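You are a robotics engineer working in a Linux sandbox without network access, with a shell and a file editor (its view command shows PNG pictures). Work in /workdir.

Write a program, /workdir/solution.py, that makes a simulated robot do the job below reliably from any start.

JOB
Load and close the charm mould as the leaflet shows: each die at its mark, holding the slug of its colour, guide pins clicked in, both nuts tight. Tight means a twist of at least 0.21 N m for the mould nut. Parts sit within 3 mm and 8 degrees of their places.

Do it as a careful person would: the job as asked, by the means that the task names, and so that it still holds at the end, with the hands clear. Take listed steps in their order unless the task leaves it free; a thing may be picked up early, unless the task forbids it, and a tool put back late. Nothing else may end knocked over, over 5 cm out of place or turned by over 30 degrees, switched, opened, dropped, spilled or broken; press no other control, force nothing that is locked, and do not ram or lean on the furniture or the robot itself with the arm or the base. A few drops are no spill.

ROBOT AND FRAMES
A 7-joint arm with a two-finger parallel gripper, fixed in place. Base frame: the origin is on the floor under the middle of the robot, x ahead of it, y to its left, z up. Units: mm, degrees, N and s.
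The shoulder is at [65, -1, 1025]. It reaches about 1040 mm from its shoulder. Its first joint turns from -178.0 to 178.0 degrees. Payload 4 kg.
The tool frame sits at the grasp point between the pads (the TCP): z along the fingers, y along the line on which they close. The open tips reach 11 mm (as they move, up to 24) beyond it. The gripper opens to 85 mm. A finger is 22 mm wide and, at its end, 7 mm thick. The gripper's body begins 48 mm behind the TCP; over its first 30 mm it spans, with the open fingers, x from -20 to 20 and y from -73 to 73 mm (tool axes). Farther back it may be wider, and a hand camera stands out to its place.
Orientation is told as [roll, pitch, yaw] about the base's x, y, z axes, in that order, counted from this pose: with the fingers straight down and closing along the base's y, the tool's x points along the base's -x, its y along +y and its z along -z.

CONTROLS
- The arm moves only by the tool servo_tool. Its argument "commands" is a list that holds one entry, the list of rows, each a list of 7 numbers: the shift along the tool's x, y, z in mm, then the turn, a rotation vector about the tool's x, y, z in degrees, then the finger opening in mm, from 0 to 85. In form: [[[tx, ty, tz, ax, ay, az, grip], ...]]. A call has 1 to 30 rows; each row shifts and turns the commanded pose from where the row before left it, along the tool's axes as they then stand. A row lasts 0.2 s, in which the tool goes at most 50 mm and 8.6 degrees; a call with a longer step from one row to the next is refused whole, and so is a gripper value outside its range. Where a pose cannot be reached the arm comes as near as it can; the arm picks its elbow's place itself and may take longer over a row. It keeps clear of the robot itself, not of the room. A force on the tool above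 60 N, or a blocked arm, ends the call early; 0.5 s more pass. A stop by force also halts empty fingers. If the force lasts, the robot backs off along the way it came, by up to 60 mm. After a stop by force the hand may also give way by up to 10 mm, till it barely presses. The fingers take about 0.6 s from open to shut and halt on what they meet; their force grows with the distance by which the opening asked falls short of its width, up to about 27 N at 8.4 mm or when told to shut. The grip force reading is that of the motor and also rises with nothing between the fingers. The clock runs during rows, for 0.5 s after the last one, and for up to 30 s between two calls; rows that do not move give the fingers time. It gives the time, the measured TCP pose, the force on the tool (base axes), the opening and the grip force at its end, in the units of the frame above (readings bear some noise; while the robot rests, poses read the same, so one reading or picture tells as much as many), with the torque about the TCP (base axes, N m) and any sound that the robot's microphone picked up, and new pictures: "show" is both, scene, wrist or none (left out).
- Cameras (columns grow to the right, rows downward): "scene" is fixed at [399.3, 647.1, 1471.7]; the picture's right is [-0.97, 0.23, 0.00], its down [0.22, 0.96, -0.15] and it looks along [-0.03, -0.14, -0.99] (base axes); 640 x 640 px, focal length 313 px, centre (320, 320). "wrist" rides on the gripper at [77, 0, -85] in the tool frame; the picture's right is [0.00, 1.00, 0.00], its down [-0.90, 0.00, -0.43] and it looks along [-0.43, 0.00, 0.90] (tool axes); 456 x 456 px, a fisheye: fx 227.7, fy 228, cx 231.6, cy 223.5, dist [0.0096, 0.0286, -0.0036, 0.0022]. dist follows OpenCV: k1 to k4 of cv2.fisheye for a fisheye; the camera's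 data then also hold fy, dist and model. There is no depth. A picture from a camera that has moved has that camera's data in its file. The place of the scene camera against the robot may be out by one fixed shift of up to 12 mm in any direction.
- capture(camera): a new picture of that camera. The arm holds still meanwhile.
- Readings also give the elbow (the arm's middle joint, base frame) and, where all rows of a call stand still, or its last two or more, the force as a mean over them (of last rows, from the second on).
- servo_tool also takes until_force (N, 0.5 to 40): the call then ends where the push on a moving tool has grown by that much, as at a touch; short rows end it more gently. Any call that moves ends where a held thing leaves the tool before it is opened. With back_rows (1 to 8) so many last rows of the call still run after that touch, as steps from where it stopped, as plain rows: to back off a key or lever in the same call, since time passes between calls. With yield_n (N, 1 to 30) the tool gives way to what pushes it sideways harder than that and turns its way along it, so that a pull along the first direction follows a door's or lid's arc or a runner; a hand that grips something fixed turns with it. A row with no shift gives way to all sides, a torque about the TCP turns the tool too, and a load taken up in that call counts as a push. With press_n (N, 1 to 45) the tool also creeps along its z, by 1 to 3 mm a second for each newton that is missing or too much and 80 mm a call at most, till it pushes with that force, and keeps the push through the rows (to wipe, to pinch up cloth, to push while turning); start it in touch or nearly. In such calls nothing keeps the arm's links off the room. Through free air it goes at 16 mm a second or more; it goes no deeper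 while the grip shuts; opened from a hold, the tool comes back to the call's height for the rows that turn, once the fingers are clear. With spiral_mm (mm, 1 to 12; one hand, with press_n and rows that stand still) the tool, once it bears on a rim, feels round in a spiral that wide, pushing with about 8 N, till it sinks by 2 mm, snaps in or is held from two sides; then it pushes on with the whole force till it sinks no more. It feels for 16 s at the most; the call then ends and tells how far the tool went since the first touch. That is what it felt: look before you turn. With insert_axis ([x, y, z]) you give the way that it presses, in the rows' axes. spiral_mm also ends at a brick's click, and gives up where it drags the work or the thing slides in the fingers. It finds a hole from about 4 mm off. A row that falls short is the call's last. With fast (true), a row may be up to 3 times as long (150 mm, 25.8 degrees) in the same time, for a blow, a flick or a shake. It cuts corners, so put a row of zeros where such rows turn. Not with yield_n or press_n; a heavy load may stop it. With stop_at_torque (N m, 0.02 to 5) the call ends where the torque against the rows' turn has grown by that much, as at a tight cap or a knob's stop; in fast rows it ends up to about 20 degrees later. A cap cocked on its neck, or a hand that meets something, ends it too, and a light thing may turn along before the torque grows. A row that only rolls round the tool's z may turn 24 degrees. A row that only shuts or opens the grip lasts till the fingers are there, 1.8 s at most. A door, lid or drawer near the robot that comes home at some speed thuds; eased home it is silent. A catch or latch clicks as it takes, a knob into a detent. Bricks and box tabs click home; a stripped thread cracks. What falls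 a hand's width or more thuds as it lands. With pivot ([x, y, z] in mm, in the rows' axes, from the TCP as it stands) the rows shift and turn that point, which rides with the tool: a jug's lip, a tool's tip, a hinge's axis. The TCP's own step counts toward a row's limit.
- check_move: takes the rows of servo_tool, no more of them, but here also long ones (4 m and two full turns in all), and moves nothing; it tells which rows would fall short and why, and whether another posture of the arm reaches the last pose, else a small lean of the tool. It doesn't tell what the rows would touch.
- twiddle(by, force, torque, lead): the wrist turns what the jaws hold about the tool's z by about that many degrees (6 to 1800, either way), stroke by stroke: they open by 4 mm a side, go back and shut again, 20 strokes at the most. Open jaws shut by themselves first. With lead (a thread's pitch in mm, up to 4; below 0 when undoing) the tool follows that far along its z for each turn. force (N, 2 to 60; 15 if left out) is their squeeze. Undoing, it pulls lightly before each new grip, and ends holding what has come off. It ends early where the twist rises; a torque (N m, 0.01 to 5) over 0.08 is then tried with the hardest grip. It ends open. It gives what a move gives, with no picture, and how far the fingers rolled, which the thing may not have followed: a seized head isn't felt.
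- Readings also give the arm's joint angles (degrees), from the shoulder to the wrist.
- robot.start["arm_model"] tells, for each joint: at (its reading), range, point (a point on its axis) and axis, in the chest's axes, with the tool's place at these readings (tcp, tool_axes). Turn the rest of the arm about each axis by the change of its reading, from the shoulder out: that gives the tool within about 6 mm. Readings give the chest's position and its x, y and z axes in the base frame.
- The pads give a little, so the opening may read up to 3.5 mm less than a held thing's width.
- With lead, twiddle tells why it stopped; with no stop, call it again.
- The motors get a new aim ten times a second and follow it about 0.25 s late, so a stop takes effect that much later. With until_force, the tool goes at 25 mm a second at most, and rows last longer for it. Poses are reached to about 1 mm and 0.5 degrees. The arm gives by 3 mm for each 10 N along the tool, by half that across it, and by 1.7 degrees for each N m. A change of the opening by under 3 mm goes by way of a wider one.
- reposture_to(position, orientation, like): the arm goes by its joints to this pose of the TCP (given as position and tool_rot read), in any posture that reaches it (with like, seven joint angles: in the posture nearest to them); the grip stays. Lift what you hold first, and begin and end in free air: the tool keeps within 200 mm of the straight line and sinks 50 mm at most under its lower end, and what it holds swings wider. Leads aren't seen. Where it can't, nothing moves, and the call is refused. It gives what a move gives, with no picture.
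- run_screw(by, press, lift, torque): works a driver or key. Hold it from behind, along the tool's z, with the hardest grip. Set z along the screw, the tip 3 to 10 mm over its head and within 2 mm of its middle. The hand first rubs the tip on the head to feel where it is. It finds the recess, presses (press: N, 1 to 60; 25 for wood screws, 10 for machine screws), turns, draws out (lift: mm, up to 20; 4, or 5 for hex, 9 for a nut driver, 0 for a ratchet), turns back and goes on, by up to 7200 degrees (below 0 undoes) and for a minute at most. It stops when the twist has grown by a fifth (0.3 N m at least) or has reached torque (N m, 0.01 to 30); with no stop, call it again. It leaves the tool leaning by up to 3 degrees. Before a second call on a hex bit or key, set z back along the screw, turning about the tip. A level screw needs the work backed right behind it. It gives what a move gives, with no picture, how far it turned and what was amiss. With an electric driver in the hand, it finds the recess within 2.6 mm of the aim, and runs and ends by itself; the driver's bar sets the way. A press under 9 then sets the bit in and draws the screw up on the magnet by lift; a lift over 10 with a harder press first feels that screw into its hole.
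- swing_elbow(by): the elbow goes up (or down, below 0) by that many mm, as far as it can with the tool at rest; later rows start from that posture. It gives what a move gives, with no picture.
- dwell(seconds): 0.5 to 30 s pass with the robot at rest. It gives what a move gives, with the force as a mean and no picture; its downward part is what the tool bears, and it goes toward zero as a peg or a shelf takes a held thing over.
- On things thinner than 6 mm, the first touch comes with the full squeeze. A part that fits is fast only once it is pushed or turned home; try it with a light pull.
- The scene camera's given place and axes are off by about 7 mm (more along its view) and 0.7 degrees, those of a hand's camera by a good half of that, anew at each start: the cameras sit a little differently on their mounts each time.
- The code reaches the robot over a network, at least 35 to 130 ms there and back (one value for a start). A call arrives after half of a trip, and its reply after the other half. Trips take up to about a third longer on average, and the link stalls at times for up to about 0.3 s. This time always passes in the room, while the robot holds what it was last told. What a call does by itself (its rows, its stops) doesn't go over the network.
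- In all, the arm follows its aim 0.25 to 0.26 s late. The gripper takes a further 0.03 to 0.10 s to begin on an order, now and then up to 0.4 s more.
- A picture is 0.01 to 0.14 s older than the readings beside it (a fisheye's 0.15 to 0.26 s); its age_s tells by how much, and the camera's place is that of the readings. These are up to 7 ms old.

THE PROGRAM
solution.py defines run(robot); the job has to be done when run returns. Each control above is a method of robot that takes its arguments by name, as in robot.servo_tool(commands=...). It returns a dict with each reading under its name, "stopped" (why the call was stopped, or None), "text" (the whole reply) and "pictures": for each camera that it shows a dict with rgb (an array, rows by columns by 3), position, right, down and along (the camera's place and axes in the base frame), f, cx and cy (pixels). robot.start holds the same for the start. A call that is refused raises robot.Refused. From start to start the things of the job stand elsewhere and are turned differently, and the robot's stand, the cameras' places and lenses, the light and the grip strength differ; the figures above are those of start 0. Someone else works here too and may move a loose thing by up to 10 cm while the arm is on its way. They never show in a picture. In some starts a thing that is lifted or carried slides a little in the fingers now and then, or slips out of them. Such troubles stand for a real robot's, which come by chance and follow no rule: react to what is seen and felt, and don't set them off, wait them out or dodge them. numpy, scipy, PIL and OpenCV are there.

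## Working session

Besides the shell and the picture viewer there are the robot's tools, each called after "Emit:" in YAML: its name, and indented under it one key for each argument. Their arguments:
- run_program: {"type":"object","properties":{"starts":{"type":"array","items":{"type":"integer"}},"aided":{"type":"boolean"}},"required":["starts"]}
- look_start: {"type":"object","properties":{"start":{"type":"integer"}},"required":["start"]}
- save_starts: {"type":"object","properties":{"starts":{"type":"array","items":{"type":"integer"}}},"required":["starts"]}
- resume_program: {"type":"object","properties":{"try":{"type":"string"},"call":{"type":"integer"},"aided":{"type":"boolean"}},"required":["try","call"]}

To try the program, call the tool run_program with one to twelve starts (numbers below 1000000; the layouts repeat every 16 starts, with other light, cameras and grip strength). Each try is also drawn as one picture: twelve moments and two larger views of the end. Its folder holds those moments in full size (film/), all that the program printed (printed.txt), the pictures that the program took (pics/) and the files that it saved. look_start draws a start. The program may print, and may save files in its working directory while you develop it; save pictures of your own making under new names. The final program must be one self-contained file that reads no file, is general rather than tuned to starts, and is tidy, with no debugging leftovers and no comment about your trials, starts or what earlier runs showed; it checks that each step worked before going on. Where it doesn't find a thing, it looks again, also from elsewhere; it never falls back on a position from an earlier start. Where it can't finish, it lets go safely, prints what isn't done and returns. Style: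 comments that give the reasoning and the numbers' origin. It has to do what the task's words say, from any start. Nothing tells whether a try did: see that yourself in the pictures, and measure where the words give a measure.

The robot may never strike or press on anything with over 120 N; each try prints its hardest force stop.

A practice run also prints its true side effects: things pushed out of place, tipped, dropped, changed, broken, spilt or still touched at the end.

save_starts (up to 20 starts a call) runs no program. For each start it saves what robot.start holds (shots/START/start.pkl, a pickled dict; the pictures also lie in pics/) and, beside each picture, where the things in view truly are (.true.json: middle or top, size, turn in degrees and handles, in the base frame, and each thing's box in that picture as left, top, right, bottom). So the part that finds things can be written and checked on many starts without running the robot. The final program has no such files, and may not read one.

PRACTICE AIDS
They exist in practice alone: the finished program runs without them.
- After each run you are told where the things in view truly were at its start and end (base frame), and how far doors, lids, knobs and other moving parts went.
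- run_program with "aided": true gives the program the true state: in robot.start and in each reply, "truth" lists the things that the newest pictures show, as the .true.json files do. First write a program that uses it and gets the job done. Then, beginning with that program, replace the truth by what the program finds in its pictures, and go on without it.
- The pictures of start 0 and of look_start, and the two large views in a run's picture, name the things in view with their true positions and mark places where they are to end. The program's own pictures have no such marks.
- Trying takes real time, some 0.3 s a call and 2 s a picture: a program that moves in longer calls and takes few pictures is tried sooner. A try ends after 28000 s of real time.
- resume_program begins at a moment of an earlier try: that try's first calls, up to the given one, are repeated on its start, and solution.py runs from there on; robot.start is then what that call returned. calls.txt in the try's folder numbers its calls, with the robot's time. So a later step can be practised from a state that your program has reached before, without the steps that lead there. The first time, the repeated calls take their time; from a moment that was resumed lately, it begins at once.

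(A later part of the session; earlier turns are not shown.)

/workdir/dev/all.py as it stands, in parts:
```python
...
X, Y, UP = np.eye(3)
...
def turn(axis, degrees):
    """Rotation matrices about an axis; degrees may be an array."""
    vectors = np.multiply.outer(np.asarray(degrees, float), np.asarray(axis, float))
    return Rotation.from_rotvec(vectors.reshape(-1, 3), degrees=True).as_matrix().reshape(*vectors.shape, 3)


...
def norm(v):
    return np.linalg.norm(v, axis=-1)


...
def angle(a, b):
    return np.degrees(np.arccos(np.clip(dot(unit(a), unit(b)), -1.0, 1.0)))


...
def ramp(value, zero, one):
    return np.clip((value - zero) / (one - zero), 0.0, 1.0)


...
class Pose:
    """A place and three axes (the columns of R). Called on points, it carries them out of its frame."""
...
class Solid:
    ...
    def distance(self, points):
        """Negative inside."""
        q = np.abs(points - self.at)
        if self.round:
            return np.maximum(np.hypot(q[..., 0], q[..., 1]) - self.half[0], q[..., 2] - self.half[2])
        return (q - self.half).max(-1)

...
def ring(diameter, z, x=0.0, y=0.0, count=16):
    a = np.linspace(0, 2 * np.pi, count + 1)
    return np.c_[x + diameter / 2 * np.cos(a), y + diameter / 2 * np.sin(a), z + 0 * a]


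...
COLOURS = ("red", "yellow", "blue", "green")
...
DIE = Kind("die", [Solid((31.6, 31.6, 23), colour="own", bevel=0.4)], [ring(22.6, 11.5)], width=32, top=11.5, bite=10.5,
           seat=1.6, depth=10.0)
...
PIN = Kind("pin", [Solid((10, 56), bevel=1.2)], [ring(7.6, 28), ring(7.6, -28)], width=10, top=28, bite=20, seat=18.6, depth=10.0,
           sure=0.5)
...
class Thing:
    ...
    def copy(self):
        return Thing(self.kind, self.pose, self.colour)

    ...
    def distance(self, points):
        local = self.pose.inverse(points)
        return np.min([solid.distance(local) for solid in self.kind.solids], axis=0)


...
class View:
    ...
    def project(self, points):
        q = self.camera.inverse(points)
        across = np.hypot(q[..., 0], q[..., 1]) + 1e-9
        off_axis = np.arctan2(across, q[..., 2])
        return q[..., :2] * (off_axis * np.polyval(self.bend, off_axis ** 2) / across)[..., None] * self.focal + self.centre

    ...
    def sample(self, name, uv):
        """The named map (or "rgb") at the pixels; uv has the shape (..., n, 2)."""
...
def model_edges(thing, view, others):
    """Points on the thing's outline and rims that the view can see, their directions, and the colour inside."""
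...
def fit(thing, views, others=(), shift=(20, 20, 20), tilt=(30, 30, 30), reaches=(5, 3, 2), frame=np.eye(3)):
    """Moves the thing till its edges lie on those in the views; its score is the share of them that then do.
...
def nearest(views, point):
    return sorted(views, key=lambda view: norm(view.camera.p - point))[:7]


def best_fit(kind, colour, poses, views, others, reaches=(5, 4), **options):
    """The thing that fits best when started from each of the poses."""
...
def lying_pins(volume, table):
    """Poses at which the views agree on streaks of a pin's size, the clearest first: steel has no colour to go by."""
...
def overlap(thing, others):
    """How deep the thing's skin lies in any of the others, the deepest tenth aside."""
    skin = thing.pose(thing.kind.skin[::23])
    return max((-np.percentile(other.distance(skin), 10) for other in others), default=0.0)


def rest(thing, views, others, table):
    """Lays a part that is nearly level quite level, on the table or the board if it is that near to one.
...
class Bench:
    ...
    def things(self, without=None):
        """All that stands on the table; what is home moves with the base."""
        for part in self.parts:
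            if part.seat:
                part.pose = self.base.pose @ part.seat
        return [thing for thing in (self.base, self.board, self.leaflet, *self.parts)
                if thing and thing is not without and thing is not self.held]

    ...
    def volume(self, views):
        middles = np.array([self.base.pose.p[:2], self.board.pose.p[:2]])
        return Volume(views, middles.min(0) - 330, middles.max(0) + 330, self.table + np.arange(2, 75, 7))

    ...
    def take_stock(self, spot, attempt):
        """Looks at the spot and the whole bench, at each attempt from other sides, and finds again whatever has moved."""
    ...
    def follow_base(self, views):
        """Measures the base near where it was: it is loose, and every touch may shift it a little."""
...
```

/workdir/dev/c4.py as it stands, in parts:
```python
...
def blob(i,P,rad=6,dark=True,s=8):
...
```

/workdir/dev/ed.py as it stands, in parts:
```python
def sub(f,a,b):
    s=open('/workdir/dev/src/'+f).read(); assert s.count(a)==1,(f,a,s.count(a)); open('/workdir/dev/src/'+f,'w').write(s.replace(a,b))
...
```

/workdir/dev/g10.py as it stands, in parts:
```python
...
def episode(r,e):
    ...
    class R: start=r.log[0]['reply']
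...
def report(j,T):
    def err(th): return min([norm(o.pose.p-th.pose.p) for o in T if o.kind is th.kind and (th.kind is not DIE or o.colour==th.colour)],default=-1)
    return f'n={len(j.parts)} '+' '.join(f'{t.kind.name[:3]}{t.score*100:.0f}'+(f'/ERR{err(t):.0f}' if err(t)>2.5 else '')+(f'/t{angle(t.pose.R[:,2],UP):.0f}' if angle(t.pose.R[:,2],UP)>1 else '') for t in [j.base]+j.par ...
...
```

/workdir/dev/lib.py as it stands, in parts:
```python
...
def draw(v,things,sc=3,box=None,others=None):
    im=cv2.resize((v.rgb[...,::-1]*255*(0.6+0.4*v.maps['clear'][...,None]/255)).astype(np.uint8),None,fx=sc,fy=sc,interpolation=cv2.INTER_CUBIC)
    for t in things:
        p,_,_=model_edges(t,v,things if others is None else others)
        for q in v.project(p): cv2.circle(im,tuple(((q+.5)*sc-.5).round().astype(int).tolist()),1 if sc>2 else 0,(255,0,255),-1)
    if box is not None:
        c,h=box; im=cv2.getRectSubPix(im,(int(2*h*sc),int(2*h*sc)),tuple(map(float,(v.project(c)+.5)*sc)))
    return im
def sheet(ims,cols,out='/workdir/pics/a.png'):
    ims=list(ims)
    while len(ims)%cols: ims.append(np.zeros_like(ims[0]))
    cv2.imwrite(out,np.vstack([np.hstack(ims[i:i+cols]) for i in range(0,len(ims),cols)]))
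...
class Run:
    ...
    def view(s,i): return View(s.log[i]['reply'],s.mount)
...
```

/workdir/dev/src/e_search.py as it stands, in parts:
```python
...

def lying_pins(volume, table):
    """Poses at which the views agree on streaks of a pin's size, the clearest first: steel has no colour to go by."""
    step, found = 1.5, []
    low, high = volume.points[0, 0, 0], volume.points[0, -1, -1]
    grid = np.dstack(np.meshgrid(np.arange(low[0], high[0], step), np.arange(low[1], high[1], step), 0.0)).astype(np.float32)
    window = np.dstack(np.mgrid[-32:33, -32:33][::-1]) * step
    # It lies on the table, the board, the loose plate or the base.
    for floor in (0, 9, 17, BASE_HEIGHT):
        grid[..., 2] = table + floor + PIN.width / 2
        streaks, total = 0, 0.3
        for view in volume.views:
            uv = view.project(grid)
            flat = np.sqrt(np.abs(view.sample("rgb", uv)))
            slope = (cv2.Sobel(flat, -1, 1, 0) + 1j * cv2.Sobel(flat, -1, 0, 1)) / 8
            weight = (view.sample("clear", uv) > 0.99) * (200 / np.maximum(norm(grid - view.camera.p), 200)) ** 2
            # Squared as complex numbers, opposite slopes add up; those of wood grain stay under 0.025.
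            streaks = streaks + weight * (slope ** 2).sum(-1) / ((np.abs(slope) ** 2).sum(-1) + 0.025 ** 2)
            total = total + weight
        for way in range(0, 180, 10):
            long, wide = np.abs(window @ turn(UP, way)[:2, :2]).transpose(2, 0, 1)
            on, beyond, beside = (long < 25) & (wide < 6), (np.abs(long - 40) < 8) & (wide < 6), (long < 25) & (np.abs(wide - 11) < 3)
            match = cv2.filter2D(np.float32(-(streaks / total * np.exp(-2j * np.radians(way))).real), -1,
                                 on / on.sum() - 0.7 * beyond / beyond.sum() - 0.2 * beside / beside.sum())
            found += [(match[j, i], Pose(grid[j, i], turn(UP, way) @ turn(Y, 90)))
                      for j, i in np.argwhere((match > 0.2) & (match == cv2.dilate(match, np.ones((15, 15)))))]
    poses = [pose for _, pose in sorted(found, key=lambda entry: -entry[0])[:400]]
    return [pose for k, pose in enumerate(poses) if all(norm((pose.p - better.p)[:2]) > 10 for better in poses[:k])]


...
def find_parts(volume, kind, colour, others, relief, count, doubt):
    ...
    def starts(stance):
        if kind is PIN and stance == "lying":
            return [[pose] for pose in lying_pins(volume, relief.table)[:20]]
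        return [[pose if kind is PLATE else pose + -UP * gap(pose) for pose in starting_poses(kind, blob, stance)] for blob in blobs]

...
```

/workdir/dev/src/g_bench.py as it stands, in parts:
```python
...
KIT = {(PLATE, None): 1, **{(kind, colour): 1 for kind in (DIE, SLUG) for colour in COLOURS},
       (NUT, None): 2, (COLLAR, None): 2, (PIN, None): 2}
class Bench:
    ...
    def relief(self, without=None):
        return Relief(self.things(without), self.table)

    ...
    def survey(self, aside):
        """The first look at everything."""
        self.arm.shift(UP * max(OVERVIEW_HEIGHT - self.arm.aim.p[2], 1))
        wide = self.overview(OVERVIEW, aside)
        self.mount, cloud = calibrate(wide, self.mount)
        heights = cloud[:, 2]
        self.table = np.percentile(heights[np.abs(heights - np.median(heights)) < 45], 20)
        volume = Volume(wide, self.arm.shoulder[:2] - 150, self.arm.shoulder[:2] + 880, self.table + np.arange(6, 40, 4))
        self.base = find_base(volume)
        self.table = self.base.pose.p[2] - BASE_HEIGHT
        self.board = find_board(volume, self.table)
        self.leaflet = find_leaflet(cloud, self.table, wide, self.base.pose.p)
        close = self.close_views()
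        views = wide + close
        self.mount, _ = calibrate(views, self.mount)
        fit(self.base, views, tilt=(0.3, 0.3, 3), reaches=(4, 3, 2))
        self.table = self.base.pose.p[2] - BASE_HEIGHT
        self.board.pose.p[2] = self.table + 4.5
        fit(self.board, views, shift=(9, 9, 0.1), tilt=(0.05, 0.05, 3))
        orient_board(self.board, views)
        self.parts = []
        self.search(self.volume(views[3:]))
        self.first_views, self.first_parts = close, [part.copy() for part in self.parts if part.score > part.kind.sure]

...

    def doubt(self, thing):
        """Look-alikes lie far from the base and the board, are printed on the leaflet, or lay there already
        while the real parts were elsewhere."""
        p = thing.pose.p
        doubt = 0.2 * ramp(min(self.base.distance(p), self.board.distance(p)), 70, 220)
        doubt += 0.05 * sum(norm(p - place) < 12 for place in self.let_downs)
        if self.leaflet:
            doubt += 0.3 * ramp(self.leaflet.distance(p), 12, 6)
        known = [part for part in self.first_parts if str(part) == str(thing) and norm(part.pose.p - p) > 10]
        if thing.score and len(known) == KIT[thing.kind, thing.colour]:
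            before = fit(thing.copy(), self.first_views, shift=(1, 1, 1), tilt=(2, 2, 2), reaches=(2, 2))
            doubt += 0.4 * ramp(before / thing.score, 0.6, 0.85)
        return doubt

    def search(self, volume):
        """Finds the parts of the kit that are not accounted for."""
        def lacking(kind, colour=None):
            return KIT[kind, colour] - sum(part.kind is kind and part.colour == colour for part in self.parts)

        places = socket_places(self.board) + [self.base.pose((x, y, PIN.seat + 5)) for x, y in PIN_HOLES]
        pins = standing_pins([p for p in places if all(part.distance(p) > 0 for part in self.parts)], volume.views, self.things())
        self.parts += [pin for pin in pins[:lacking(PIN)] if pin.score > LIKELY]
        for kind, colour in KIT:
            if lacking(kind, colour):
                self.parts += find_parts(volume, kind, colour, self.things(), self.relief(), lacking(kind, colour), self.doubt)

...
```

```bash
cd /workdir/dev; cat hook.py hook1.py hook2.py hook3.py; cat g10.py w8.py; cat build.sh; cat lib.py
```

```text
# ======== DEV HOOK
import pickle as _pk, time as _tm, traceback as _tb
np.set_printoptions(precision=2, suppress=True, linewidth=200)
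_LOG = []; _TXT = open('dbg.txt', 'w'); _TRUTH = []
def say(*a):
    print(*[round(float(x), 2) if isinstance(x, (float, np.floating)) else x for x in a], file=_TXT, flush=True)
def _note(T):
    for t in T or []:
        if t['name'] not in ('mould base', 'pressure plate') and 'die' not in t['name']:
            c = [o for o in _TRUTH if o['name'] == t['name'] and norm(np.array(o['centre']) - t['centre']) < 12]
        else: c = [o for o in _TRUTH if o['name'] == t['name']]
        for o in c: _TRUTH.remove(o)
        _TRUTH.append(t)
def thing_of(t):
    n = t['name']; c = np.array(t['centre'], float); R = turn(UP, t.get('yaw', 0))
    if 'die' in n: return Thing(DIE, Pose(c, R), dict(h='red', s='yellow', f='blue', b='green')[n[0]])
    if 'base' in n: return Thing(BASE, Pose(c - [0, 0, 16.6], R))
    if 'plate' in n: return Thing(PLATE, Pose(c - [0, 0, 11], R))
    for k, K in (('slug', SLUG), ('pin', PIN), ('collar', COLLAR), ('nut', NUT)):
        if k in n: return Thing(K, Pose(c, R))
def terr(th):
    T = _LAST[0] if _LAST[0] else []
    c = [(thing_of(t), t) for t in T]; c = [(o, t) for o, t in c if o and o.kind is th.kind and (th.kind is not DIE or o.colour == th.colour)]
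    if not c: return '-'
    o, t = min(c, key=lambda o: norm(o[0].pose.p - th.pose.p))
    return f"err{(th.pose.p - o.pose.p).round(1)} tilt {angle(th.pose.R[:,2],UP):.0f}/{t['tilt']}" + (f" yaw{wrap(4*(heading(th.pose.R[:,0])-t['yaw']))/4:.1f}" if not th.kind.round else '')
_LAST = [None]
class _Spy:
    def __init__(s, r): s.r = r; s.start = r.start; s.Refused = r.Refused; _note(r.start.get('truth')); _LOG.append(dict(call='start', reply=r.start))
    def __getattr__(s, name):
        def f(**k):
            r = _TAMPER[0](s.r, name, k) if _TAMPER[0] else getattr(s.r, name)(**k)
            if r.get('pictures'): _note(r.get('truth')); _LAST[0] = r.get('truth')
            _LOG.append(dict(call=name, args=k, reply={a: b for a, b in r.items() if a != 'arm_model' and (a != 'truth' or r.get('pictures'))}))
            o = {a: b for a, b in k.items() if a not in ('commands', 'show', 'like', 'position', 'orientation', 'insert_axis')}
            x = {a: (b[:70] if isinstance(b, str) else b) for a, b in r.items() if a not in ('clock', 'position', 'tool_rot', 'contact_force', 'ft_torque', 'grip_width', 'finger_force', 'stopped', 'text', 'pictures', 'joint angles', 'elbow', 'chest position', 'chest axes', 'truth', 'arm_model', 'mean force', "joints allow a turn about the tool's z of")}
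            say(f'    [{len(_LOG)-1}]', r.get('clock'), name[:5], len(k['commands'][0]) if 'commands' in k else '', o or '', r.get('position'), r.get('tool_rot'), 'F', r.get('mean force', r.get('contact_force')), 'T', r.get('ft_torque'), 'w', r.get('grip_width'), 'j3', (r.get('joint angles') or [0]*3)[2], x or '', 'PIC' if r.get('pictures') else '')
            return r
        return f
_fit = fit
def fit(thing, views, *a, **k):
    p0 = thing.pose; s = _fit(thing, views, *a, **k)
    if len(views) == 1 and k.get('tilt') == (0.1, 0.1, 4): say('  hover', thing, s, 'moved', thing.pose.p - p0.p, terr(thing))
    return s
_JOB = [None]; _TAMPER = [None]
def _wrap(cls, name, show=None):
    f = getattr(cls, name)
    def g(self, *a, **k):
        t = _tm.process_time(); say(f'> {name}', *[str(x) for x in a if isinstance(x, (Thing, float, int))], 'call', len(_LOG))
        try: r = f(self, *a, **k)
        except Setback as e: say(f'< {name} SETBACK', e); raise
        say(f'< {name} cpu', _tm.process_time() - t, show(self, r, *a) if show else '')
        return r
    setattr(cls, name, g)
def _state(job):
    _LOG.append(dict(call='state', mount=(job.mount.p, job.mount.R), table=job.table, things=[(t.kind.name, t.colour, t.pose.p.copy(), t.pose.R.copy(), t.score, t.seat and (t.seat.p.copy(), t.seat.R)) for t in job.things()]))
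import json as _js
def _fmt(t): return f'{t} {t.score:.2f} {terr(t)}'
_survey = Bench.survey
def survey(self, aside):
    _survey(self, aside); _LAST[0] = list(_TRUTH); _JOB[0] = self
    say('mount', self.mount.p, rotvec(self.mount.R), 'table', self.table, 'marks', self.base.marks, 'leaflet', self.leaflet and (self.leaflet.pose.p, self.leaflet.score))
    for t in self.things(): say('  ', _fmt(t))
    _state(self)
    TT = [t for t in map(thing_of, _TRUTH) if t and t.kind is not BASE]
    bad = [t for t in self.parts if not any(o.kind is t.kind and norm(o.pose.p - t.pose.p) < 5 for o in TT)]
    if TT and bad or len(self.parts) != 15 or not self.leaflet: print('survey bad', list(map(str, bad)), len(self.parts), bool(self.leaflet))
Bench.survey = survey
_stock = Bench.take_stock
def take_stock(self, spot, more):
    say('> stock', spot, more, 'call', len(_LOG)); _state(self); t0 = _tm.process_time()
    _stock(self, spot, more); _state(self); say('< stock cpu', _tm.process_time() - t0, len(self.parts))
    for t in self.things():
        if not t.seat: say('  ', _fmt(t))
Bench.take_stock = take_stock
_wrap(Job, 'fetch', lambda s, r, *a: f'lean {angle(s.arm.aim.R[:,2],-UP):.0f}')
_wrap(Job, 'lower', lambda s, r, *a: f'short {r:.1f}')
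_wrap(Job, 'confirm', lambda s, r, t, seat, v: 'off %.1f %.1f %.1f' % s.misfit(t, seat))
_wrap(Job, 'push_home')
_wrap(Job, "reach_nut", lambda s, r, n: f"lean {angle(s.strokes[n][0].R[:,2],-UP):.0f} {np.ptp(s.strokes[n][1]):.0f}")
_wrap(Job, 'play', lambda s, r, *a: f'play {r:.2f}')
_wrap(Job, 'screw', lambda s, r, *a: f'{a[1]:.0f}>{r if r is None else round(r)}')
_wrap(Job, 'put_down')
_wrap(Job, 'free_hand')
_grip = Job.check_grip
def check_grip(self, view):
    a = self.in_hand; _grip(self, view); d = a.inverse @ self.in_hand
    say('  grip', self.held, self.in_hand.p - a.p, rotvec(d.R), terr(self.held))
    if norm(d.p) > 2: print('slid', self.held, d.p.round(1), terr(self.held))
Job.check_grip = check_grip
_base = Job.check_base
def check_base(self, view):
    a = self.base.pose; _base(self, view); say('  base', self.base.score, self.base.pose.p - a.p, terr(self.base))
Job.check_base = check_base
def run(robot):
    try:
        job = Job(_Spy(robot)); job.work()
        if robot.start.get('truth'):
            job.view_of(job.base.pose.p, UP * 260); _state(job); B = [t for t in _LAST[0] if t['name'] == 'mould base'][0]; P = thing_of(B).pose.inverse
            say('END', ' '.join(f"{t['name'].split()[-1][:3]}{P(t['centre']).round(0).astype(int).tolist()}t{t['tilt']}" for t in _LAST[0] if 'yaw' in t and thing_of(t) and t is not B))
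        if '_after' in globals(): _after(job)
    except Exception: print(_tb.format_exc()[-700:])
    _pk.dump(_LOG, open('log.pkl', 'wb'))
_BASES = {0: [327.0, 625.0], 1: [285.0, 592.0], 2: [205.0, 693.0], 3: [246.0, 616.0], 4: [143.0, 578.0], 5: [127.0, 692.0], 6: [286.0, 619.0], 7: [224.0, 672.0], 8: [237.0, 516.0], 9: [284.0, 680.0], 10: [169.0, 569.0], 11: [162.0, 503.0], 12: [320.0, 569.0], 13: [268.0, 649.0], 14: [236.0, 504.0], 15: [243.0, 579.0]}
def _layout(robot):
    b = [t for t in robot.start['truth'] if t['name'] == 'mould base'][0]['centre'][:2]
    return min(_BASES, key=lambda k: norm(np.array(_BASES[k]) - b))
_COUNT = {}
def _tamper(r, name, k):
    job = _JOB[0]
    if name == 'servo_tool' and job and job.held and k.get('show') == 'wrist' and len(k['commands'][0]) >= 7:
        n = job.held.kind.name; _COUNT[n] = _COUNT.get(n, 0) + 1
        f = FAULTS.get(_layout(r), {}).get((n, _COUNT[n]))
        if f is not None:
            rows = k['commands'][0]; m = max(int(f * (len(rows) - 2)), 1)
            r.servo_tool(commands=[rows[:m] + [[0] * 6 + [job.held.kind.width + 14]]], show='none')
            rep = dict(r.servo_tool(commands=[[[0] * 7]], show='none')); rep['stopped'] = 'dropped'; say('> INJECT', n, f); say('< INJECT')
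            return rep
    return getattr(r, name)(**k)
_TAMPER[0] = _tamper
FAULTS = {14: {('pin', 2): 0.25}, 11: {('slug', 2): 0.6, ('collar', 1): 0.4, ('nut', 1): 0.4}, 1: {('die', 3): 0.4, ('plate', 1): 0.3}}
def _after(job):
    arm = job.arm
    for stud in STUDS:
        nut = job.nut_at(stud)
        if not nut: continue
        job.reach_nut(nut); grip, yaws = job.strokes[nut]; c = job.base.pose(nut.seat.p)
        hold = lambda a: Pose(c, turn(UP, yaws.mean() - a)) @ grip
        arm.move(hold(0) + UP * 14, still=1); arm.move(hold(0), until_force=6); arm.grip(0); o = []
        for a in (2, 4, 6, 8, 10, 12, 14, 16):
            arm.follow([hold(a)], still=1); o.append(round(arm.twist(c), 2))
            if o[-1] > 0.3: break
        say('PROBE', ' '.join(map(str, o)), 'w', arm.width); print('probe', ' '.join(map(str, o)))
        arm.grip(38); arm.shift(UP * 30)
# replay of take_stock episodes: g10.py RUN [episode ...]
from lib import *
def episode(r,e):
    a,b=r.states[1+2*e],r.states[2+2*e]
    class R: start=r.log[0]['reply']
    j=Job(R); j.mount=r.mount; j.table=r.table
    th=r.things(1+2*e); j.base,j.board=th[:2]; j.leaflet=th[2] if th[2].kind is LEAFLET else None; j.parts=[t for t in th if t.kind not in (BASE,BOARD,LEAFLET)]
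    j.first_views=r.survey()[-7:]; j.first_parts=[t for t in r.things(0) if t.kind not in (BASE,BOARD,LEAFLET) and t.score>t.kind.sure]
    idx=[i for i in r.pics if a<i<b]; V=[r.view(i) for i in idx]
    j.views_round=lambda *a:V[:3]; j.close_views=lambda:V[3:10]; j.overview=lambda *a:V[10:]; j.travel=lambda *a,**k:None
    return j,V,r.truth(idx),len(V)>10
def report(j,T):
    def err(th): return min([norm(o.pose.p-th.pose.p) for o in T if o.kind is th.kind and (th.kind is not DIE or o.colour==th.colour)],default=-1)
    return f'n={len(j.parts)} '+' '.join(f'{t.kind.name[:3]}{t.score*100:.0f}'+(f'/ERR{err(t):.0f}' if err(t)>2.5 else '')+(f'/t{angle(t.pose.R[:,2],UP):.0f}' if angle(t.pose.R[:,2],UP)>1 else '') for t in [j.base]+j.parts if not t.seat)
if __name__=='__main__':
  for name in sys.argv[1:]:
    name,*es=name.split(':'); r=Run(name)
    for e in map(int,es) if es else range((len(r.states)-1)//2):
        j,V,T,more=episode(r,e)
        if len(V)<10: continue
        t0=time.process_time()
        try: j.take_stock(np.zeros(3),int(more)); o=report(j,T)
        except Setback as x: o=str(x)
        print(name,e,len(V),f'{time.process_time()-t0:.0f}s',o,flush=True)
from v2 import *
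rows=[]
for name,e in (('015_start94',1),('015_start94',2),('015_start94',3),('014_start78',3)):
    r=Run(name); j,V,T,more=episode(r,e); V=V[:10]
    p=[t for t in T if t.kind is PIN and 45<t.tilt<135][0].pose.p
    j.parts=[t for t in j.parts if t.seat or t.kind is not PIN]; j.follow_base(V)
    vol=j.volume(V); out=[]
    print(name,e,'first pins',[(str(t),t.pose.p.round()) for t in j.first_parts if t.kind is PIN],[ (t.pose.p.round(),bool(t.seat)) for t in j.parts if t.kind is PIN])
    for k,pose in enumerate(lying_pins(vol,j.table)[:20]):
        t=best_fit(PIN,None,[pose],V,j.things(),reaches=(5,5,4))
        if t.score>0.45 or norm(t.pose.p-p)<8:
            s=t.score; ov=overlap(t,j.things()); lv=rest(t,V,j.things(),j.table)
            print('  ',k,t.pose.p.round(),f'tilt {angle(t.pose.R[:,2],UP):.0f} s {s:.2f}->{t.score:.2f} doubt {j.doubt(t):.2f} ov {ov:.1f}','TRUE' if norm(t.pose.p-p)<8 else ''); out.append(t)
    out.sort(key=lambda t:-t.score)
    for t in (out+out+out)[:4]:
        v=min([v for v in V if v.sample('clear',v.project(t.pose.p[None]))[0]>.99],key=lambda v:norm(v.camera.p-t.pose.p)); rows.append(draw(v,[t],3,(t.pose.p,45),others=[]))
sheet(rows,4)
#!/bin/bash
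cd /workdir/dev; cat src/*.py "$@" > /workdir/solution.py; python3 -m py_compile /workdir/solution.py
import glob,pickle,time,sys,os
os.environ.setdefault('OMP_NUM_THREADS','1'); os.environ.setdefault('OPENBLAS_NUM_THREADS','1')
exec(compile(''.join(open(f).read() for f in sorted(glob.glob('/workdir/dev/src/*.py'))),'/workdir/dev/all.py','exec'))
open('/workdir/dev/all.py','w').write(''.join(open(f).read() for f in sorted(glob.glob('/workdir/dev/src/*.py'))))
np.set_printoptions(precision=2,suppress=True,linewidth=170)
def logs(pat='0[01][09]'):
    return sorted(glob.glob(f'/workdir/runs/{pat}_start*/log.pkl'),key=lambda s:int(s.split('start')[1].split('/')[0]))
def reply(l): return dict(l['read'],pictures=dict(wrist=l['pic']))
def load(f,n=10):
    log=pickle.load(open(f,'rb')); r=reply(log[0]); pic=log[0]['pic']
    C=np.array([pic[k] for k in ('right','down','along')]).T
    m0=Pose((np.array(pic['position'])-r['position'])@C)
    cf=f.replace('log.pkl','cal.pkl')
    if os.path.exists(cf): p,R,cloud=pickle.load(open(cf,'rb')); m=Pose(p,R)
    else:
        m,cloud=calibrate([View(reply(l),m0) for l in log[:n]],m0); pickle.dump((m.p,m.R,cloud),open(cf,'wb'))
    log[0]['truth']=log[0]['read']['truth']
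    return log,[View(reply(l),m) for l in log],m,cloud
def truths(log,rng):
    T=[]
    for i in rng:
        for t in log[i]['truth']:
            if not any(o['name']==t['name'] and norm(np.array(o['centre'])-t['centre'])<8 for o in T): T.append(t)
    return T
def thing_of(t):
    n=t['name']; c=np.array(t['centre'],float); R=turn(UP,t.get('yaw',0))
    if 'die' in n: return Thing(DIE,Pose(c,R),dict(h='red',s='yellow',f='blue',b='green')[n[0]])
    if 'base' in n: return Thing(BASE,Pose(c-[0,0,16.6],R))
    if 'plate' in n: return Thing(PLATE,Pose(c-[0,0,11],R))
    if 'board' in n: return Thing(BOARD,Pose([c[0],c[1],784.5],R))
    for k,K in (('slug',SLUG),('pin',PIN),('collar',COLLAR),('nut',NUT)):
        if k in n: return Thing(K,Pose(c,R))
def draw(v,things,sc=3,box=None,others=None):
    im=cv2.resize((v.rgb[...,::-1]*255*(0.6+0.4*v.maps['clear'][...,None]/255)).astype(np.uint8),None,fx=sc,fy=sc,interpolation=cv2.INTER_CUBIC)
    for t in things:
        p,_,_=model_edges(t,v,things if others is None else others)
        for q in v.project(p): cv2.circle(im,tuple(((q+.5)*sc-.5).round().astype(int).tolist()),1 if sc>2 else 0,(255,0,255),-1)
    if box is not None:
        c,h=box; im=cv2.getRectSubPix(im,(int(2*h*sc),int(2*h*sc)),tuple(map(float,(v.project(c)+.5)*sc)))
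    return im
def sheet(ims,cols,out='/workdir/pics/a.png'):
    ims=list(ims)
    while len(ims)%cols: ims.append(np.zeros_like(ims[0]))
    cv2.imwrite(out,np.vstack([np.hstack(ims[i:i+cols]) for i in range(0,len(ims),cols)]))
KINDS={k.name:k for k in (BASE,BOARD,LEAFLET,DIE,SLUG,PIN,PLATE,COLLAR,NUT)}
class Run:
    def __init__(s,name):
        s.name=name; s.log=pickle.load(open(glob.glob(f'/workdir/runs/{name}*/log.pkl')[0],'rb'))
        s.states=[i for i,l in enumerate(s.log) if l['call']=='state']
        pic=s.log[0]['reply']['pictures']['wrist']; C=np.array([pic[k] for k in ('right','down','along')]).T
        s.m0=s.mount=Pose((np.array(pic['position'])-s.log[0]['reply']['position'])@C)
        if s.states: s.mount=Pose(*s.log[s.states[0]]['mount']); s.table=s.log[s.states[0]]['table']
        s.pics=[i for i,l in enumerate(s.log) if l['call']!='state' and i and 'wrist' in l['reply'].get('pictures',{})]
    def view(s,i): return View(s.log[i]['reply'],s.mount)
    def survey(s): return [s.view(i) for i in s.pics if i<s.states[0]]
    def things(s,k=0):
        out=[]
        for n,c,p,R,sc,*seat in s.log[s.states[k]]['things']:
            t=Thing(KINDS[n],Pose(p,R),c); t.score=sc; t.seat=Pose(*seat[0]) if seat and seat[0] else None; out.append(t)
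        return out
    def truth(s,idx):
        T=[]
        for i in idx:
            for t in s.log[i]['reply'].get('truth') or []:
                if 'yaw' in t and not any(o['name']==t['name'] and norm(np.array(o['centre'])-t['centre'])<8 for o in T): T.append(t)
        out=[]
        for t in T:
            th=thing_of(t)
            if th: th.tilt=t['tilt']; out.append(th)
        return out
```

```bash
cd /workdir/dev; time python3 w8.py; ls /workdir/runs; du -sh /workdir/runs
```

```text
015_start94 1 first pins [('pin', array([602., 198., 817.])), ('pin', array([639., 237., 816.]))] [(array([273., 608., 823.]), True)]
   0 [197. 424. 809.] tilt 90 s 0.62->0.57 doubt 0.00 ov -0.2 TRUE
   1 [492. 358. 812.] tilt 90 s 0.55->0.45 doubt 0.00 ov 5.8 
   3 [589. 275. 797.] tilt 90 s 0.68->0.66 doubt 0.00 ov 1.7 
   5 [532. 450. 780.] tilt 90 s 0.75->0.45 doubt 0.40 ov -25.5 
   6 [401. 454. 796.] tilt 75 s 0.57->0.57 doubt 0.03 ov -0.7 
   8 [230. 396. 798.] tilt 79 s 0.63->0.63 doubt 0.00 ov 11.2 
   11 [484. 453. 780.] tilt 90 s 0.72->0.53 doubt 0.32 ov -12.9 
   13 [228. 519. 808.] tilt 90 s 0.52->0.55 doubt 0.38 ov 5.9 
   15 [466. 401. 795.] tilt 74 s 0.71->0.71 doubt 0.00 ov 2.4 
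   19 [277. 739. 791.] tilt 90 s 0.73->0.65 doubt 0.45 ov -88.2 
015_start94 2 first pins [('pin', array([602., 198., 817.])), ('pin', array([639., 237., 816.]))] [(array([274., 607., 823.]), True)]
   1 [719. 399. 790.] tilt 90 s 0.47->0.42 doubt 0.49 ov -119.4 
   2 [589. 275. 797.] tilt 90 s 0.53->0.54 doubt 0.00 ov 2.2 
   4 [535. 450. 777.] tilt 90 s 0.68->0.47 doubt 0.40 ov -25.6 
   5 [198. 424. 808.] tilt 90 s 0.76->0.67 doubt 0.00 ov 1.4 TRUE
   7 [748. 377. 789.] tilt 90 s 0.48->0.42 doubt 0.46 ov -123.5 
   8 [772. 433. 787.] tilt 90 s 0.48->0.41 doubt 0.58 ov -178.1 
   11 [772. 435. 786.] tilt 90 s 0.52->0.42 doubt 0.58 ov -180.4 
   12 [402. 455. 793.] tilt 90 s 0.74->0.70 doubt 0.00 ov -0.5 
   13 [491. 448. 778.] tilt 90 s 0.66->0.52 doubt 0.38 ov -13.5 
   14 [772. 431. 784.] tilt 90 s 0.46->0.45 doubt 0.57 ov -180.7 
   17 [748. 456. 788.] tilt 90 s 0.47->0.47 doubt 0.58 ov -180.3 
   19 [747. 463. 787.] tilt 90 s 0.63->0.62 doubt 0.58 ov -182.5 
015_start94 3 first pins [('pin', array([602., 198., 817.])), ('pin', array([639., 237., 816.]))] [(array([274., 607., 823.]), True)]
   0 [491. 358. 812.] tilt 90 s 0.47->0.44 doubt 0.00 ov 6.5 
   1 [198. 424. 810.] tilt 90 s 0.65->0.64 doubt 0.00 ov -0.6 TRUE
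   3 [591. 274. 793.] tilt 90 s 0.60->0.56 doubt 0.24 ov -0.2 
   4 [231. 733. 795.] tilt 90 s 0.59->0.60 doubt 0.43 ov -84.9 
   5 [532. 450. 781.] tilt 90 s 0.64->0.45 doubt 0.40 ov -25.4 
   7 [231. 722. 798.] tilt 90 s 0.47->0.45 doubt 0.42 ov -70.8 
   9 [402. 456. 793.] tilt 90 s 0.71->0.66 doubt 0.00 ov -0.3 
   11 [492. 444. 781.] tilt 90 s 0.73->0.53 doubt 0.36 ov -11.9 
   19 [230. 743. 789.] tilt 90 s 0.53->0.54 doubt 0.45 ov -96.7 
014_start78 3 first pins [('pin', array([641., 237., 816.])), ('pin', array([602., 197., 817.]))] [(array([274., 607., 824.]), True)]
   0 [482. 263. 794.] tilt 90 s 0.51->0.50 doubt 0.00 ov -1.2 TRUE
   2 [591. 274. 794.] tilt 90 s 0.68->0.57 doubt 0.19 ov -0.0 
   3 [270. 705. 816.] tilt 90 s 0.70->0.65 doubt 0.40 ov -54.5 
   4 [533. 448. 784.] tilt 90 s 0.78->0.43 doubt 0.40 ov -25.2 
   5 [464. 402. 800.] tilt 75 s 0.47->0.47 doubt 0.00 ov 3.0 
   8 [250. 506. 802.] tilt 90 s 0.49->0.46 doubt 0.03 ov 7.1 
   9 [489. 449. 780.] tilt 90 s 0.71->0.49 doubt 0.40 ov -13.3 
   10 [406. 459. 794.] tilt 90 s 0.73->0.70 doubt 0.21 ov -0.1 
   12 [219. 471. 808.] tilt 90 s 0.47->0.47 doubt 0.40 ov 5.7 
   13 [227. 520. 807.] tilt 90 s 0.51->0.48 doubt 0.40 ov 6.9 
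   17 [234. 565. 810.] tilt 90 s 0.47->0.45 doubt 0.40 ov 5.3 
002_start6
003_start0
004_start0
005_start8
006_start8
007_start8
008_start11
008_start14
008_start8
009_start18
009_start22
009_start23
009_start24
010_start16
010_start17
010_start19
010_start20
010_start21
010_start25
010_start26
010_start27
010_start28
010_start29
010_start30
010_start31
011_start16
011_start18
011_start19
011_start20
011_start21
011_start23
011_start26
011_start28
012_start32
012_start34
012_start35
012_start36
012_start38
012_start40
012_start43
012_start46
013_start48
013_start50
013_start53
013_start54
013_start56
013_start62
014_start64
014_start66
014_start69
014_start70
014_start72
014_start78
015_start81
015_start82
015_start86
015_start89
015_start91
015_start94
2.7G	/workdir/runs
real	1m3.354s
user	1m5.079s
sys	0m4.091s
```

```bash
cd /workdir/dev; cat > w9.py <<'EOF'
from v2 import *
import pickle
def feats(j,t,V):
    vs=nearest(V,t.pose.p); o=j.things()
    share=sum(len(model_edges(t,v,o)[0]) for v in vs)/max(sum(len(model_edges(t,v,())[0]) for v in vs),1)
    axis=t.pose(np.outer(np.linspace(-24,24,13),UP))
    num=den=0
    for v in vs:
        uv=v.project(axis); c=v.sample('clear',uv)>.99
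        num+=(np.max([v.sample(n,uv) for n in ('wood','brass',*COLOURS)],0)*c).sum(); den+=c.sum()
    b0=fit(t.copy(),j.first_views,shift=(1,1,1),tilt=(2,2,2),reaches=(2,2))
    b1=fit(t.copy(),j.first_views,[x for x in o if x.kind.radius>50],shift=(1,1,1),tilt=(2,2,2),reaches=(2,2))
    now=fit(t.copy(),V[3:10],shift=(1,1,1),tilt=(2,2,2),reaches=(2,2))
    # direct change
    d=[]
    body=t.pose(np.vstack([ring(8,z,count=6) for z in np.linspace(-26,26,9)]))
    for a,b in zip(V[3:10],j.first_views):
        ua,ub=a.project(body),b.project(body); c=(a.sample('clear',ua)>.99)&(b.sample('clear',ub)>.99)
        if c.mean()>.7: d.append(norm(np.sqrt(abs(a.sample('rgb',ua)))-np.sqrt(abs(b.sample('rgb',ub))))[c].mean())
    return f'share {share:.2f} col {num/max(den,1):.2f} before {b0:.2f} {b1:.2f} now {now:.2f} change {np.round(d,2)}'
for name,e in (('015_start94',1),('015_start94',2),('015_start94',3),('014_start78',3)):
    r=Run(name); j,V,T,more=episode(r,e); V=V[:10]
    p=[t for t in T if t.kind is PIN and 45<t.tilt<135][0].pose.p
    j.parts=[t for t in j.parts if t.seat or t.kind is not PIN]; j.follow_base(V)
    vol=j.volume(V); out=[]
    print(name,e,[round(norm(a.camera.p-b.camera.p)) for a,b in zip(V[3:10],j.first_views)])
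    for k,pose in enumerate(lying_pins(vol,j.table)[:20]):
        t=best_fit(PIN,None,[pose],V,j.things(),reaches=(5,5,4))
        if t.score>0.45 or norm(t.pose.p-p)<8:
            s=t.score; ov=overlap(t,j.things()); lv=rest(t,V,j.things(),j.table)
            if ov<3.5 and ov>-60: print('  ',k,t.pose.p.round(),f'tilt {angle(t.pose.R[:,2],UP):.0f} s {s:.2f}->{t.score:.2f}',feats(j,t,V),'TRUE' if norm(t.pose.p-p)<8 else '')
EOF
python3 w9.py
```

```text
015_start94 1 [5, 2, 4, 2, 3, 1, 4]
   0 [197. 424. 809.] tilt 90 s 0.62->0.57 share 0.94 col 0.05 before 0.27 0.25 now 0.57 change [0.46 0.36 0.38 0.17] TRUE
   3 [589. 275. 797.] tilt 90 s 0.68->0.66 share 0.36 col 0.38 before 0.32 0.68 now 0.30 change [0.03 0.03 0.03 0.01 0.06] 
   5 [532. 450. 780.] tilt 90 s 0.75->0.45 share 0.96 col 0.00 before 0.47 0.46 now 0.47 change [0.02 0.03 0.02 0.04] 
   6 [401. 454. 796.] tilt 75 s 0.57->0.57 share 0.72 col 0.66 before 0.35 0.49 now 0.36 change [0.04 0.03 0.01 0.05 0.03] 
   11 [484. 453. 780.] tilt 90 s 0.72->0.53 share 0.80 col 0.00 before 0.42 0.51 now 0.43 change [0.03 0.03 0.06 0.05 0.07] 
   15 [466. 401. 795.] tilt 74 s 0.71->0.71 share 0.18 col 0.00 before 0.24 0.75 now 0.24 change [0.03 0.02 0.01 0.05 0.04] 
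015_start94 2 [5, 1, 4, 3, 1, 3, 3]
   2 [589. 275. 797.] tilt 90 s 0.53->0.54 share 0.46 col 0.55 before 0.32 0.69 now 0.32 change [0.02 0.04 0.02 0.01 0.03] 
   4 [535. 450. 777.] tilt 90 s 0.68->0.47 share 0.99 col 0.00 before 0.45 0.45 now 0.47 change [0.05 0.03 0.04 0.04] 
   5 [198. 424. 808.] tilt 90 s 0.76->0.67 share 0.76 col 0.12 before 0.26 0.24 now 0.57 change [0.46 0.41 0.4  0.18] TRUE
   12 [402. 455. 793.] tilt 90 s 0.74->0.70 share 0.50 col 0.41 before 0.40 0.67 now 0.44 change [0.07 0.02 0.02 0.02 0.02] 
   13 [491. 448. 778.] tilt 90 s 0.66->0.52 share 0.81 col 0.00 before 0.43 0.52 now 0.44 change [0.12 0.02 0.04 0.02] 
015_start94 3 [3, 2, 4, 1, 1, 2, 3]
   1 [198. 424. 810.] tilt 90 s 0.65->0.64 share 0.94 col 0.08 before 0.26 0.25 now 0.54 change [0.37 0.31 0.36 0.21] TRUE
   3 [591. 274. 793.] tilt 90 s 0.60->0.56 share 0.40 col 0.40 before 0.42 0.60 now 0.38 change [0.05 0.07 0.08 0.01 0.07] 
   5 [532. 450. 781.] tilt 90 s 0.64->0.45 share 0.98 col 0.00 before 0.47 0.46 now 0.46 change [0.11 0.07 0.01 0.04] 
   9 [402. 456. 793.] tilt 90 s 0.71->0.66 share 0.62 col 0.52 before 0.39 0.68 now 0.41 change [0.12 0.08 0.01 0.04 0.04] 
   11 [492. 444. 781.] tilt 90 s 0.73->0.53 share 0.83 col 0.00 before 0.44 0.51 now 0.45 change [0.08 0.07 0.05 0.06] 
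014_start78 3 [482, 301, 147, 3, 146, 303, 480]
   0 [482. 263. 794.] tilt 90 s 0.51->0.50 share 1.00 col 0.04 before 0.15 0.15 now 0.54 change [0.24 0.23 0.31] TRUE
   2 [591. 274. 794.] tilt 90 s 0.68->0.57 share 0.53 col 0.60 before 0.41 0.57 now 0.43 change [0.46 0.05 0.43] 
   3 [270. 705. 816.] tilt 90 s 0.70->0.65 share 1.00 col 0.38 before 0.66 0.66 now 0.65 change [] 
   4 [533. 448. 784.] tilt 90 s 0.78->0.43 share 1.00 col 0.00 before 0.45 0.45 now 0.45 change [0.35 0.04 0.31] 
   5 [464. 402. 800.] tilt 75 s 0.47->0.47 share 0.21 col 0.00 before 0.24 0.51 now 0.24 change [0.36 0.1  0.04 0.04 0.35] 
   9 [489. 449. 780.] tilt 90 s 0.71->0.49 share 0.78 col 0.00 before 0.46 0.56 now 0.45 change [0.1  0.11 0.04 0.09] 
   10 [406. 459. 794.] tilt 90 s 0.73->0.70 share 0.55 col 0.39 before 0.51 0.75 now 0.50 change [0.55 0.19 0.04 0.24 0.56] 
```

```bash
cd /workdir/dev; cat ed.py; cat > e_1.py <<'EOF'
from ed import *
import re
s=open('src/g_bench.py').read()
a=s.index('    def doubt(self, thing):'); b=s.index('    def search(self, volume):')
s=s[:a]+'''    def change(self, thing, views):
        """How unlike the first views the thing's place looks in those taken from the same stations since."""
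        skin = thing.pose(thing.kind.skin[::len(thing.kind.skin) // 60])
        changes = []
        for pair in itertools.product(self.first_views, views):
            if norm(pair[0].camera.p - pair[1].camera.p) < 12:
                seen = np.all([view.sample("clear", view.project(skin)) > 0.99 for view in pair], axis=0)
                then, now = (np.sqrt(np.abs(view.sample("rgb", view.project(skin)))) for view in pair)
                if seen.mean() > 0.7:
                    changes.append(norm(now - then)[seen].mean())
        return np.median(changes) if changes else None

    def doubt(self, thing, views):
        """Look-alikes lie far from the base and the board, are printed on the leaflet, or lay there already
        while the real parts were elsewhere."""
        p = thing.pose.p
        doubt = 0.2 * ramp(min(self.base.distance(p), self.board.distance(p)), 70, 220)
        doubt += 0.05 * sum(norm(p - place) < 12 for place in self.let_downs)
        if self.leaflet:
            doubt += 0.3 * ramp(self.leaflet.distance(p), 12, 6)
        known = [part for part in self.first_parts if str(part) == str(thing) and norm(part.pose.p - p) > 10]
        change = len(known) == KIT[thing.kind, thing.colour] and self.change(thing, views)
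        # Grain and blur alone make a change of up to 0.08, a part that has come to lie there 0.2 and more.
        return doubt + (np.interp(change, (0.08, 0.14, 0.22), (0.3, 0, -0.1)) if change else 0)

'''+s[b:]
s=s.replace('''        def lacking(kind, colour=None):
            return KIT[kind, colour] - sum(part.kind is kind and part.colour == colour for part in self.parts)

''','''        def lacking(kind, colour=None):
            return KIT[kind, colour] - sum(part.kind is kind and part.colour == colour for part in self.parts)

        doubt = functools.partial(self.doubt, views=volume.views)
''').replace('lacking(kind, colour), self.doubt)','lacking(kind, colour), doubt)')
s=s.replace('self.first_views, self.first_parts = close, [','self.first_views, self.first_parts = views, [')
open('src/g_bench.py','w').write(s)
s=open('src/e_search.py').read()
s=s.replace('''def lying_pins(volume, table):
    """Poses at which the views agree on streaks of a pin's size, the clearest first: steel has no colour to go by."""''','''def lying_pins(volume, table):
    """Poses at which the views agree on streaks of a pin's size, and how well: steel has no colour to go by."""''')
s=s.replace('''    poses = [pose for _, pose in sorted(found, key=lambda entry: -entry[0])[:400]]
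    return [pose for k, pose in enumerate(poses) if all(norm((pose.p - better.p)[:2]) > 10 for better in poses[:k])]
''','''    found = sorted(found, key=lambda entry: -entry[0])[:400]
    return [(match, pose) for k, (match, pose) in enumerate(found)
            if all(norm((pose.p - better.p)[:2]) > 10 for _, better in found[:k])]
''')
s=s.replace('''            return [[pose] for pose in lying_pins(volume, relief.table)[:20]]
''','''            streaks = sorted(lying_pins(volume, relief.table), key=lambda entry: doubt(Thing(PIN, entry[1])) - entry[0])
            return [[pose @ Pose((0, 0, z), turn(X, yaw)) for z in (-4, 4) for yaw in (-4, 4)] for _, pose in streaks[:8]]
''')
open('src/e_search.py','w').write(s)
EOF
python3 e_1.py; sed -i 's/j.first_views=r.survey()\[-7:\]/j.first_views=r.survey()/' g10.py
(python3 g10.py 015_start94 014_start78 013_start62 > o1.txt 2>&1 &  python3 g10.py 015_start91 015_start81 015_start86 015_start89 015_start82 014_start70 > o2.txt 2>&1; wait); cat o1.txt o2.txt
```

```text
def sub(f,a,b):
    s=open('/workdir/dev/src/'+f).read(); assert s.count(a)==1,(f,a,s.count(a)); open('/workdir/dev/src/'+f,'w').write(s.replace(a,b))
def between(f,a,b,new):
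    s=open('/workdir/dev/src/'+f).read(); i=s.index(a); j=s.index(b,i) if b else len(s); open('/workdir/dev/src/'+f,'w').write(s[:i]+new+s[j:])
015_start94 0 10 19s n=15 bas81 pla76 nut89 nut78 col85 col87 pin74/t90
015_start94 1 17 19s n=15 bas77 pla77 nut88 nut84 col86 col90 pin67/t90
015_start94 2 17 20s n=15 bas81 pla74 nut77 nut73 col76 col78 pin81/ERR129/t90
015_start94 3 17 19s n=15 bas80 pla73 nut90 nut81 col81 col84 pin71/ERR4/t90
015_start94 4 17 20s n=15 bas76 pla76 nut85 nut81 col84 col87 pin71/t90
015_start94 5 17 20s n=15 bas82 pla78 nut89 nut83 col85 col79 pin76/ERR3/t90
Traceback (most recent call last):
  File "/workdir/dev/g10.py", line 22, in <module>
    try: j.take_stock(np.zeros(3),int(more)); o=report(j,T)
         ~~~~~~~~~~~~^^^^^^^^^^^^^^^^^^^^^^^
  File "/workdir/dev/all.py", line 1256, in take_stock
    self.search(volume)
    ~~~~~~~~~~~^^^^^^^^
  File "/workdir/dev/all.py", line 1235, in search
    self.parts += find_parts(volume, kind, colour, self.things(), self.relief(), lacking(kind, colour), doubt)
                  ~~~~~~~~~~^^^^^^^^^^^^^^^^^^^^^^^^^^^^^^^^^^^^^^^^^^^^^^^^^^^^^^^^^^^^^^^^^^^^^^^^^^^^^^^^^^
  File "/workdir/dev/all.py", line 810, in find_parts
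    blobs = sorted((blob for blob in volume.blobs(colour or kind.solids[-1].colour or "thin", kind.width, 0.05)
            ~~~~~~^^^^^^^^^^^^^^^^^^^^^^^^^^^^^^^^^^^^^^^^^^^^^^^^^^^^^^^^^^^^^^^^^^^^^^^^^^^^^^^^^^^^^^^^^^^^^
  File "/workdir/dev/all.py", line 802, in promise
    return blob.strength * np.exp(-5 * doubt(Thing(kind, Pose(blob.p)))) / (10 + spread)
                                       ~~~~~^^^^^^^^^^^^^^^^^^^^^^^^^^^
  File "/workdir/dev/all.py", line 1220, in doubt
    change = len(known) == KIT[thing.kind, thing.colour] and self.change(thing, views)
                           ~~~^^^^^^^^^^^^^^^^^^^^^^^^^^
KeyError: (<lib.Kind object at 0x7fe0f95fa780>, None)
015_start91 0 10 6s n=15 bas80 pla80 die90/t14 die75 die83/t19 slu88 slu81 slu86 slu80 nut77 nut75 col72 col80 pin80 pin77/t1
Traceback (most recent call last):
  File "/workdir/dev/g10.py", line 22, in <module>
    try: j.take_stock(np.zeros(3),int(more)); o=report(j,T)
         ~~~~~~~~~~~~^^^^^^^^^^^^^^^^^^^^^^^
  File "/workdir/dev/all.py", line 1256, in take_stock
    self.search(volume)
    ~~~~~~~~~~~^^^^^^^^
  File "/workdir/dev/all.py", line 1235, in search
    self.parts += find_parts(volume, kind, colour, self.things(), self.relief(), lacking(kind, colour), doubt)
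                  ~~~~~~~~~~^^^^^^^^^^^^^^^^^^^^^^^^^^^^^^^^^^^^^^^^^^^^^^^^^^^^^^^^^^^^^^^^^^^^^^^^^^^^^^^^^^
  File "/workdir/dev/all.py", line 810, in find_parts
    blobs = sorted((blob for blob in volume.blobs(colour or kind.solids[-1].colour or "thin", kind.width, 0.05)
            ~~~~~~^^^^^^^^^^^^^^^^^^^^^^^^^^^^^^^^^^^^^^^^^^^^^^^^^^^^^^^^^^^^^^^^^^^^^^^^^^^^^^^^^^^^^^^^^^^^^
  File "/workdir/dev/all.py", line 802, in promise
    return blob.strength * np.exp(-5 * doubt(Thing(kind, Pose(blob.p)))) / (10 + spread)
                                       ~~~~~^^^^^^^^^^^^^^^^^^^^^^^^^^^
  File "/workdir/dev/all.py", line 1220, in doubt
    change = len(known) == KIT[thing.kind, thing.colour] and self.change(thing, views)
                           ~~~^^^^^^^^^^^^^^^^^^^^^^^^^^
KeyError: (<lib.Kind object at 0x7f578a0ee8b0>, None)
```

```bash
cd /workdir/dev; python3 - <<'EOF'
from ed import *
sub('e_search.py','doubt(Thing(kind, Pose(blob.p)))','doubt(Thing(kind, Pose(blob.p), colour))')
EOF
cat > w10.py <<'EOF'
from v2 import *
rows=[]
for a in sys.argv[1:]:
    name,e=a.split(':'); r=Run(name); j,V,T,more=episode(r,int(e))
    j.take_stock(np.zeros(3),int(more)); print(a,report(j,T))
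    def err(th): return min([norm(o.pose.p-th.pose.p) for o in T if o.kind is th.kind and (th.kind is not DIE or o.colour==th.colour)],default=-1)
    for t in j.parts:
        if not t.seat and err(t)>2.5:
            print(t,t.pose.p,t.score,j.doubt(t,V),j.change(t,V),[o.pose.p for o in T if o.kind is t.kind])
            for v in [v for v in nearest(V,t.pose.p) if v.sample('clear',v.project(t.pose.p[None]))[0]>.99][:4]: rows.append(draw(v,[t],3,(t.pose.p,55),others=j.things()))
sheet(rows,4)
EOF
python3 w10.py 015_start94:2
```

```text
015_start94:2 n=15 bas81 pla74 nut77 nut73 col76 col78 pin81/ERR129/t90
pin [309.03 367.46 780.5 ] 0.8063805163891034 -0.1 0.23672372 [array([273., 608., 824.]), array([197., 424., 811.])]
```

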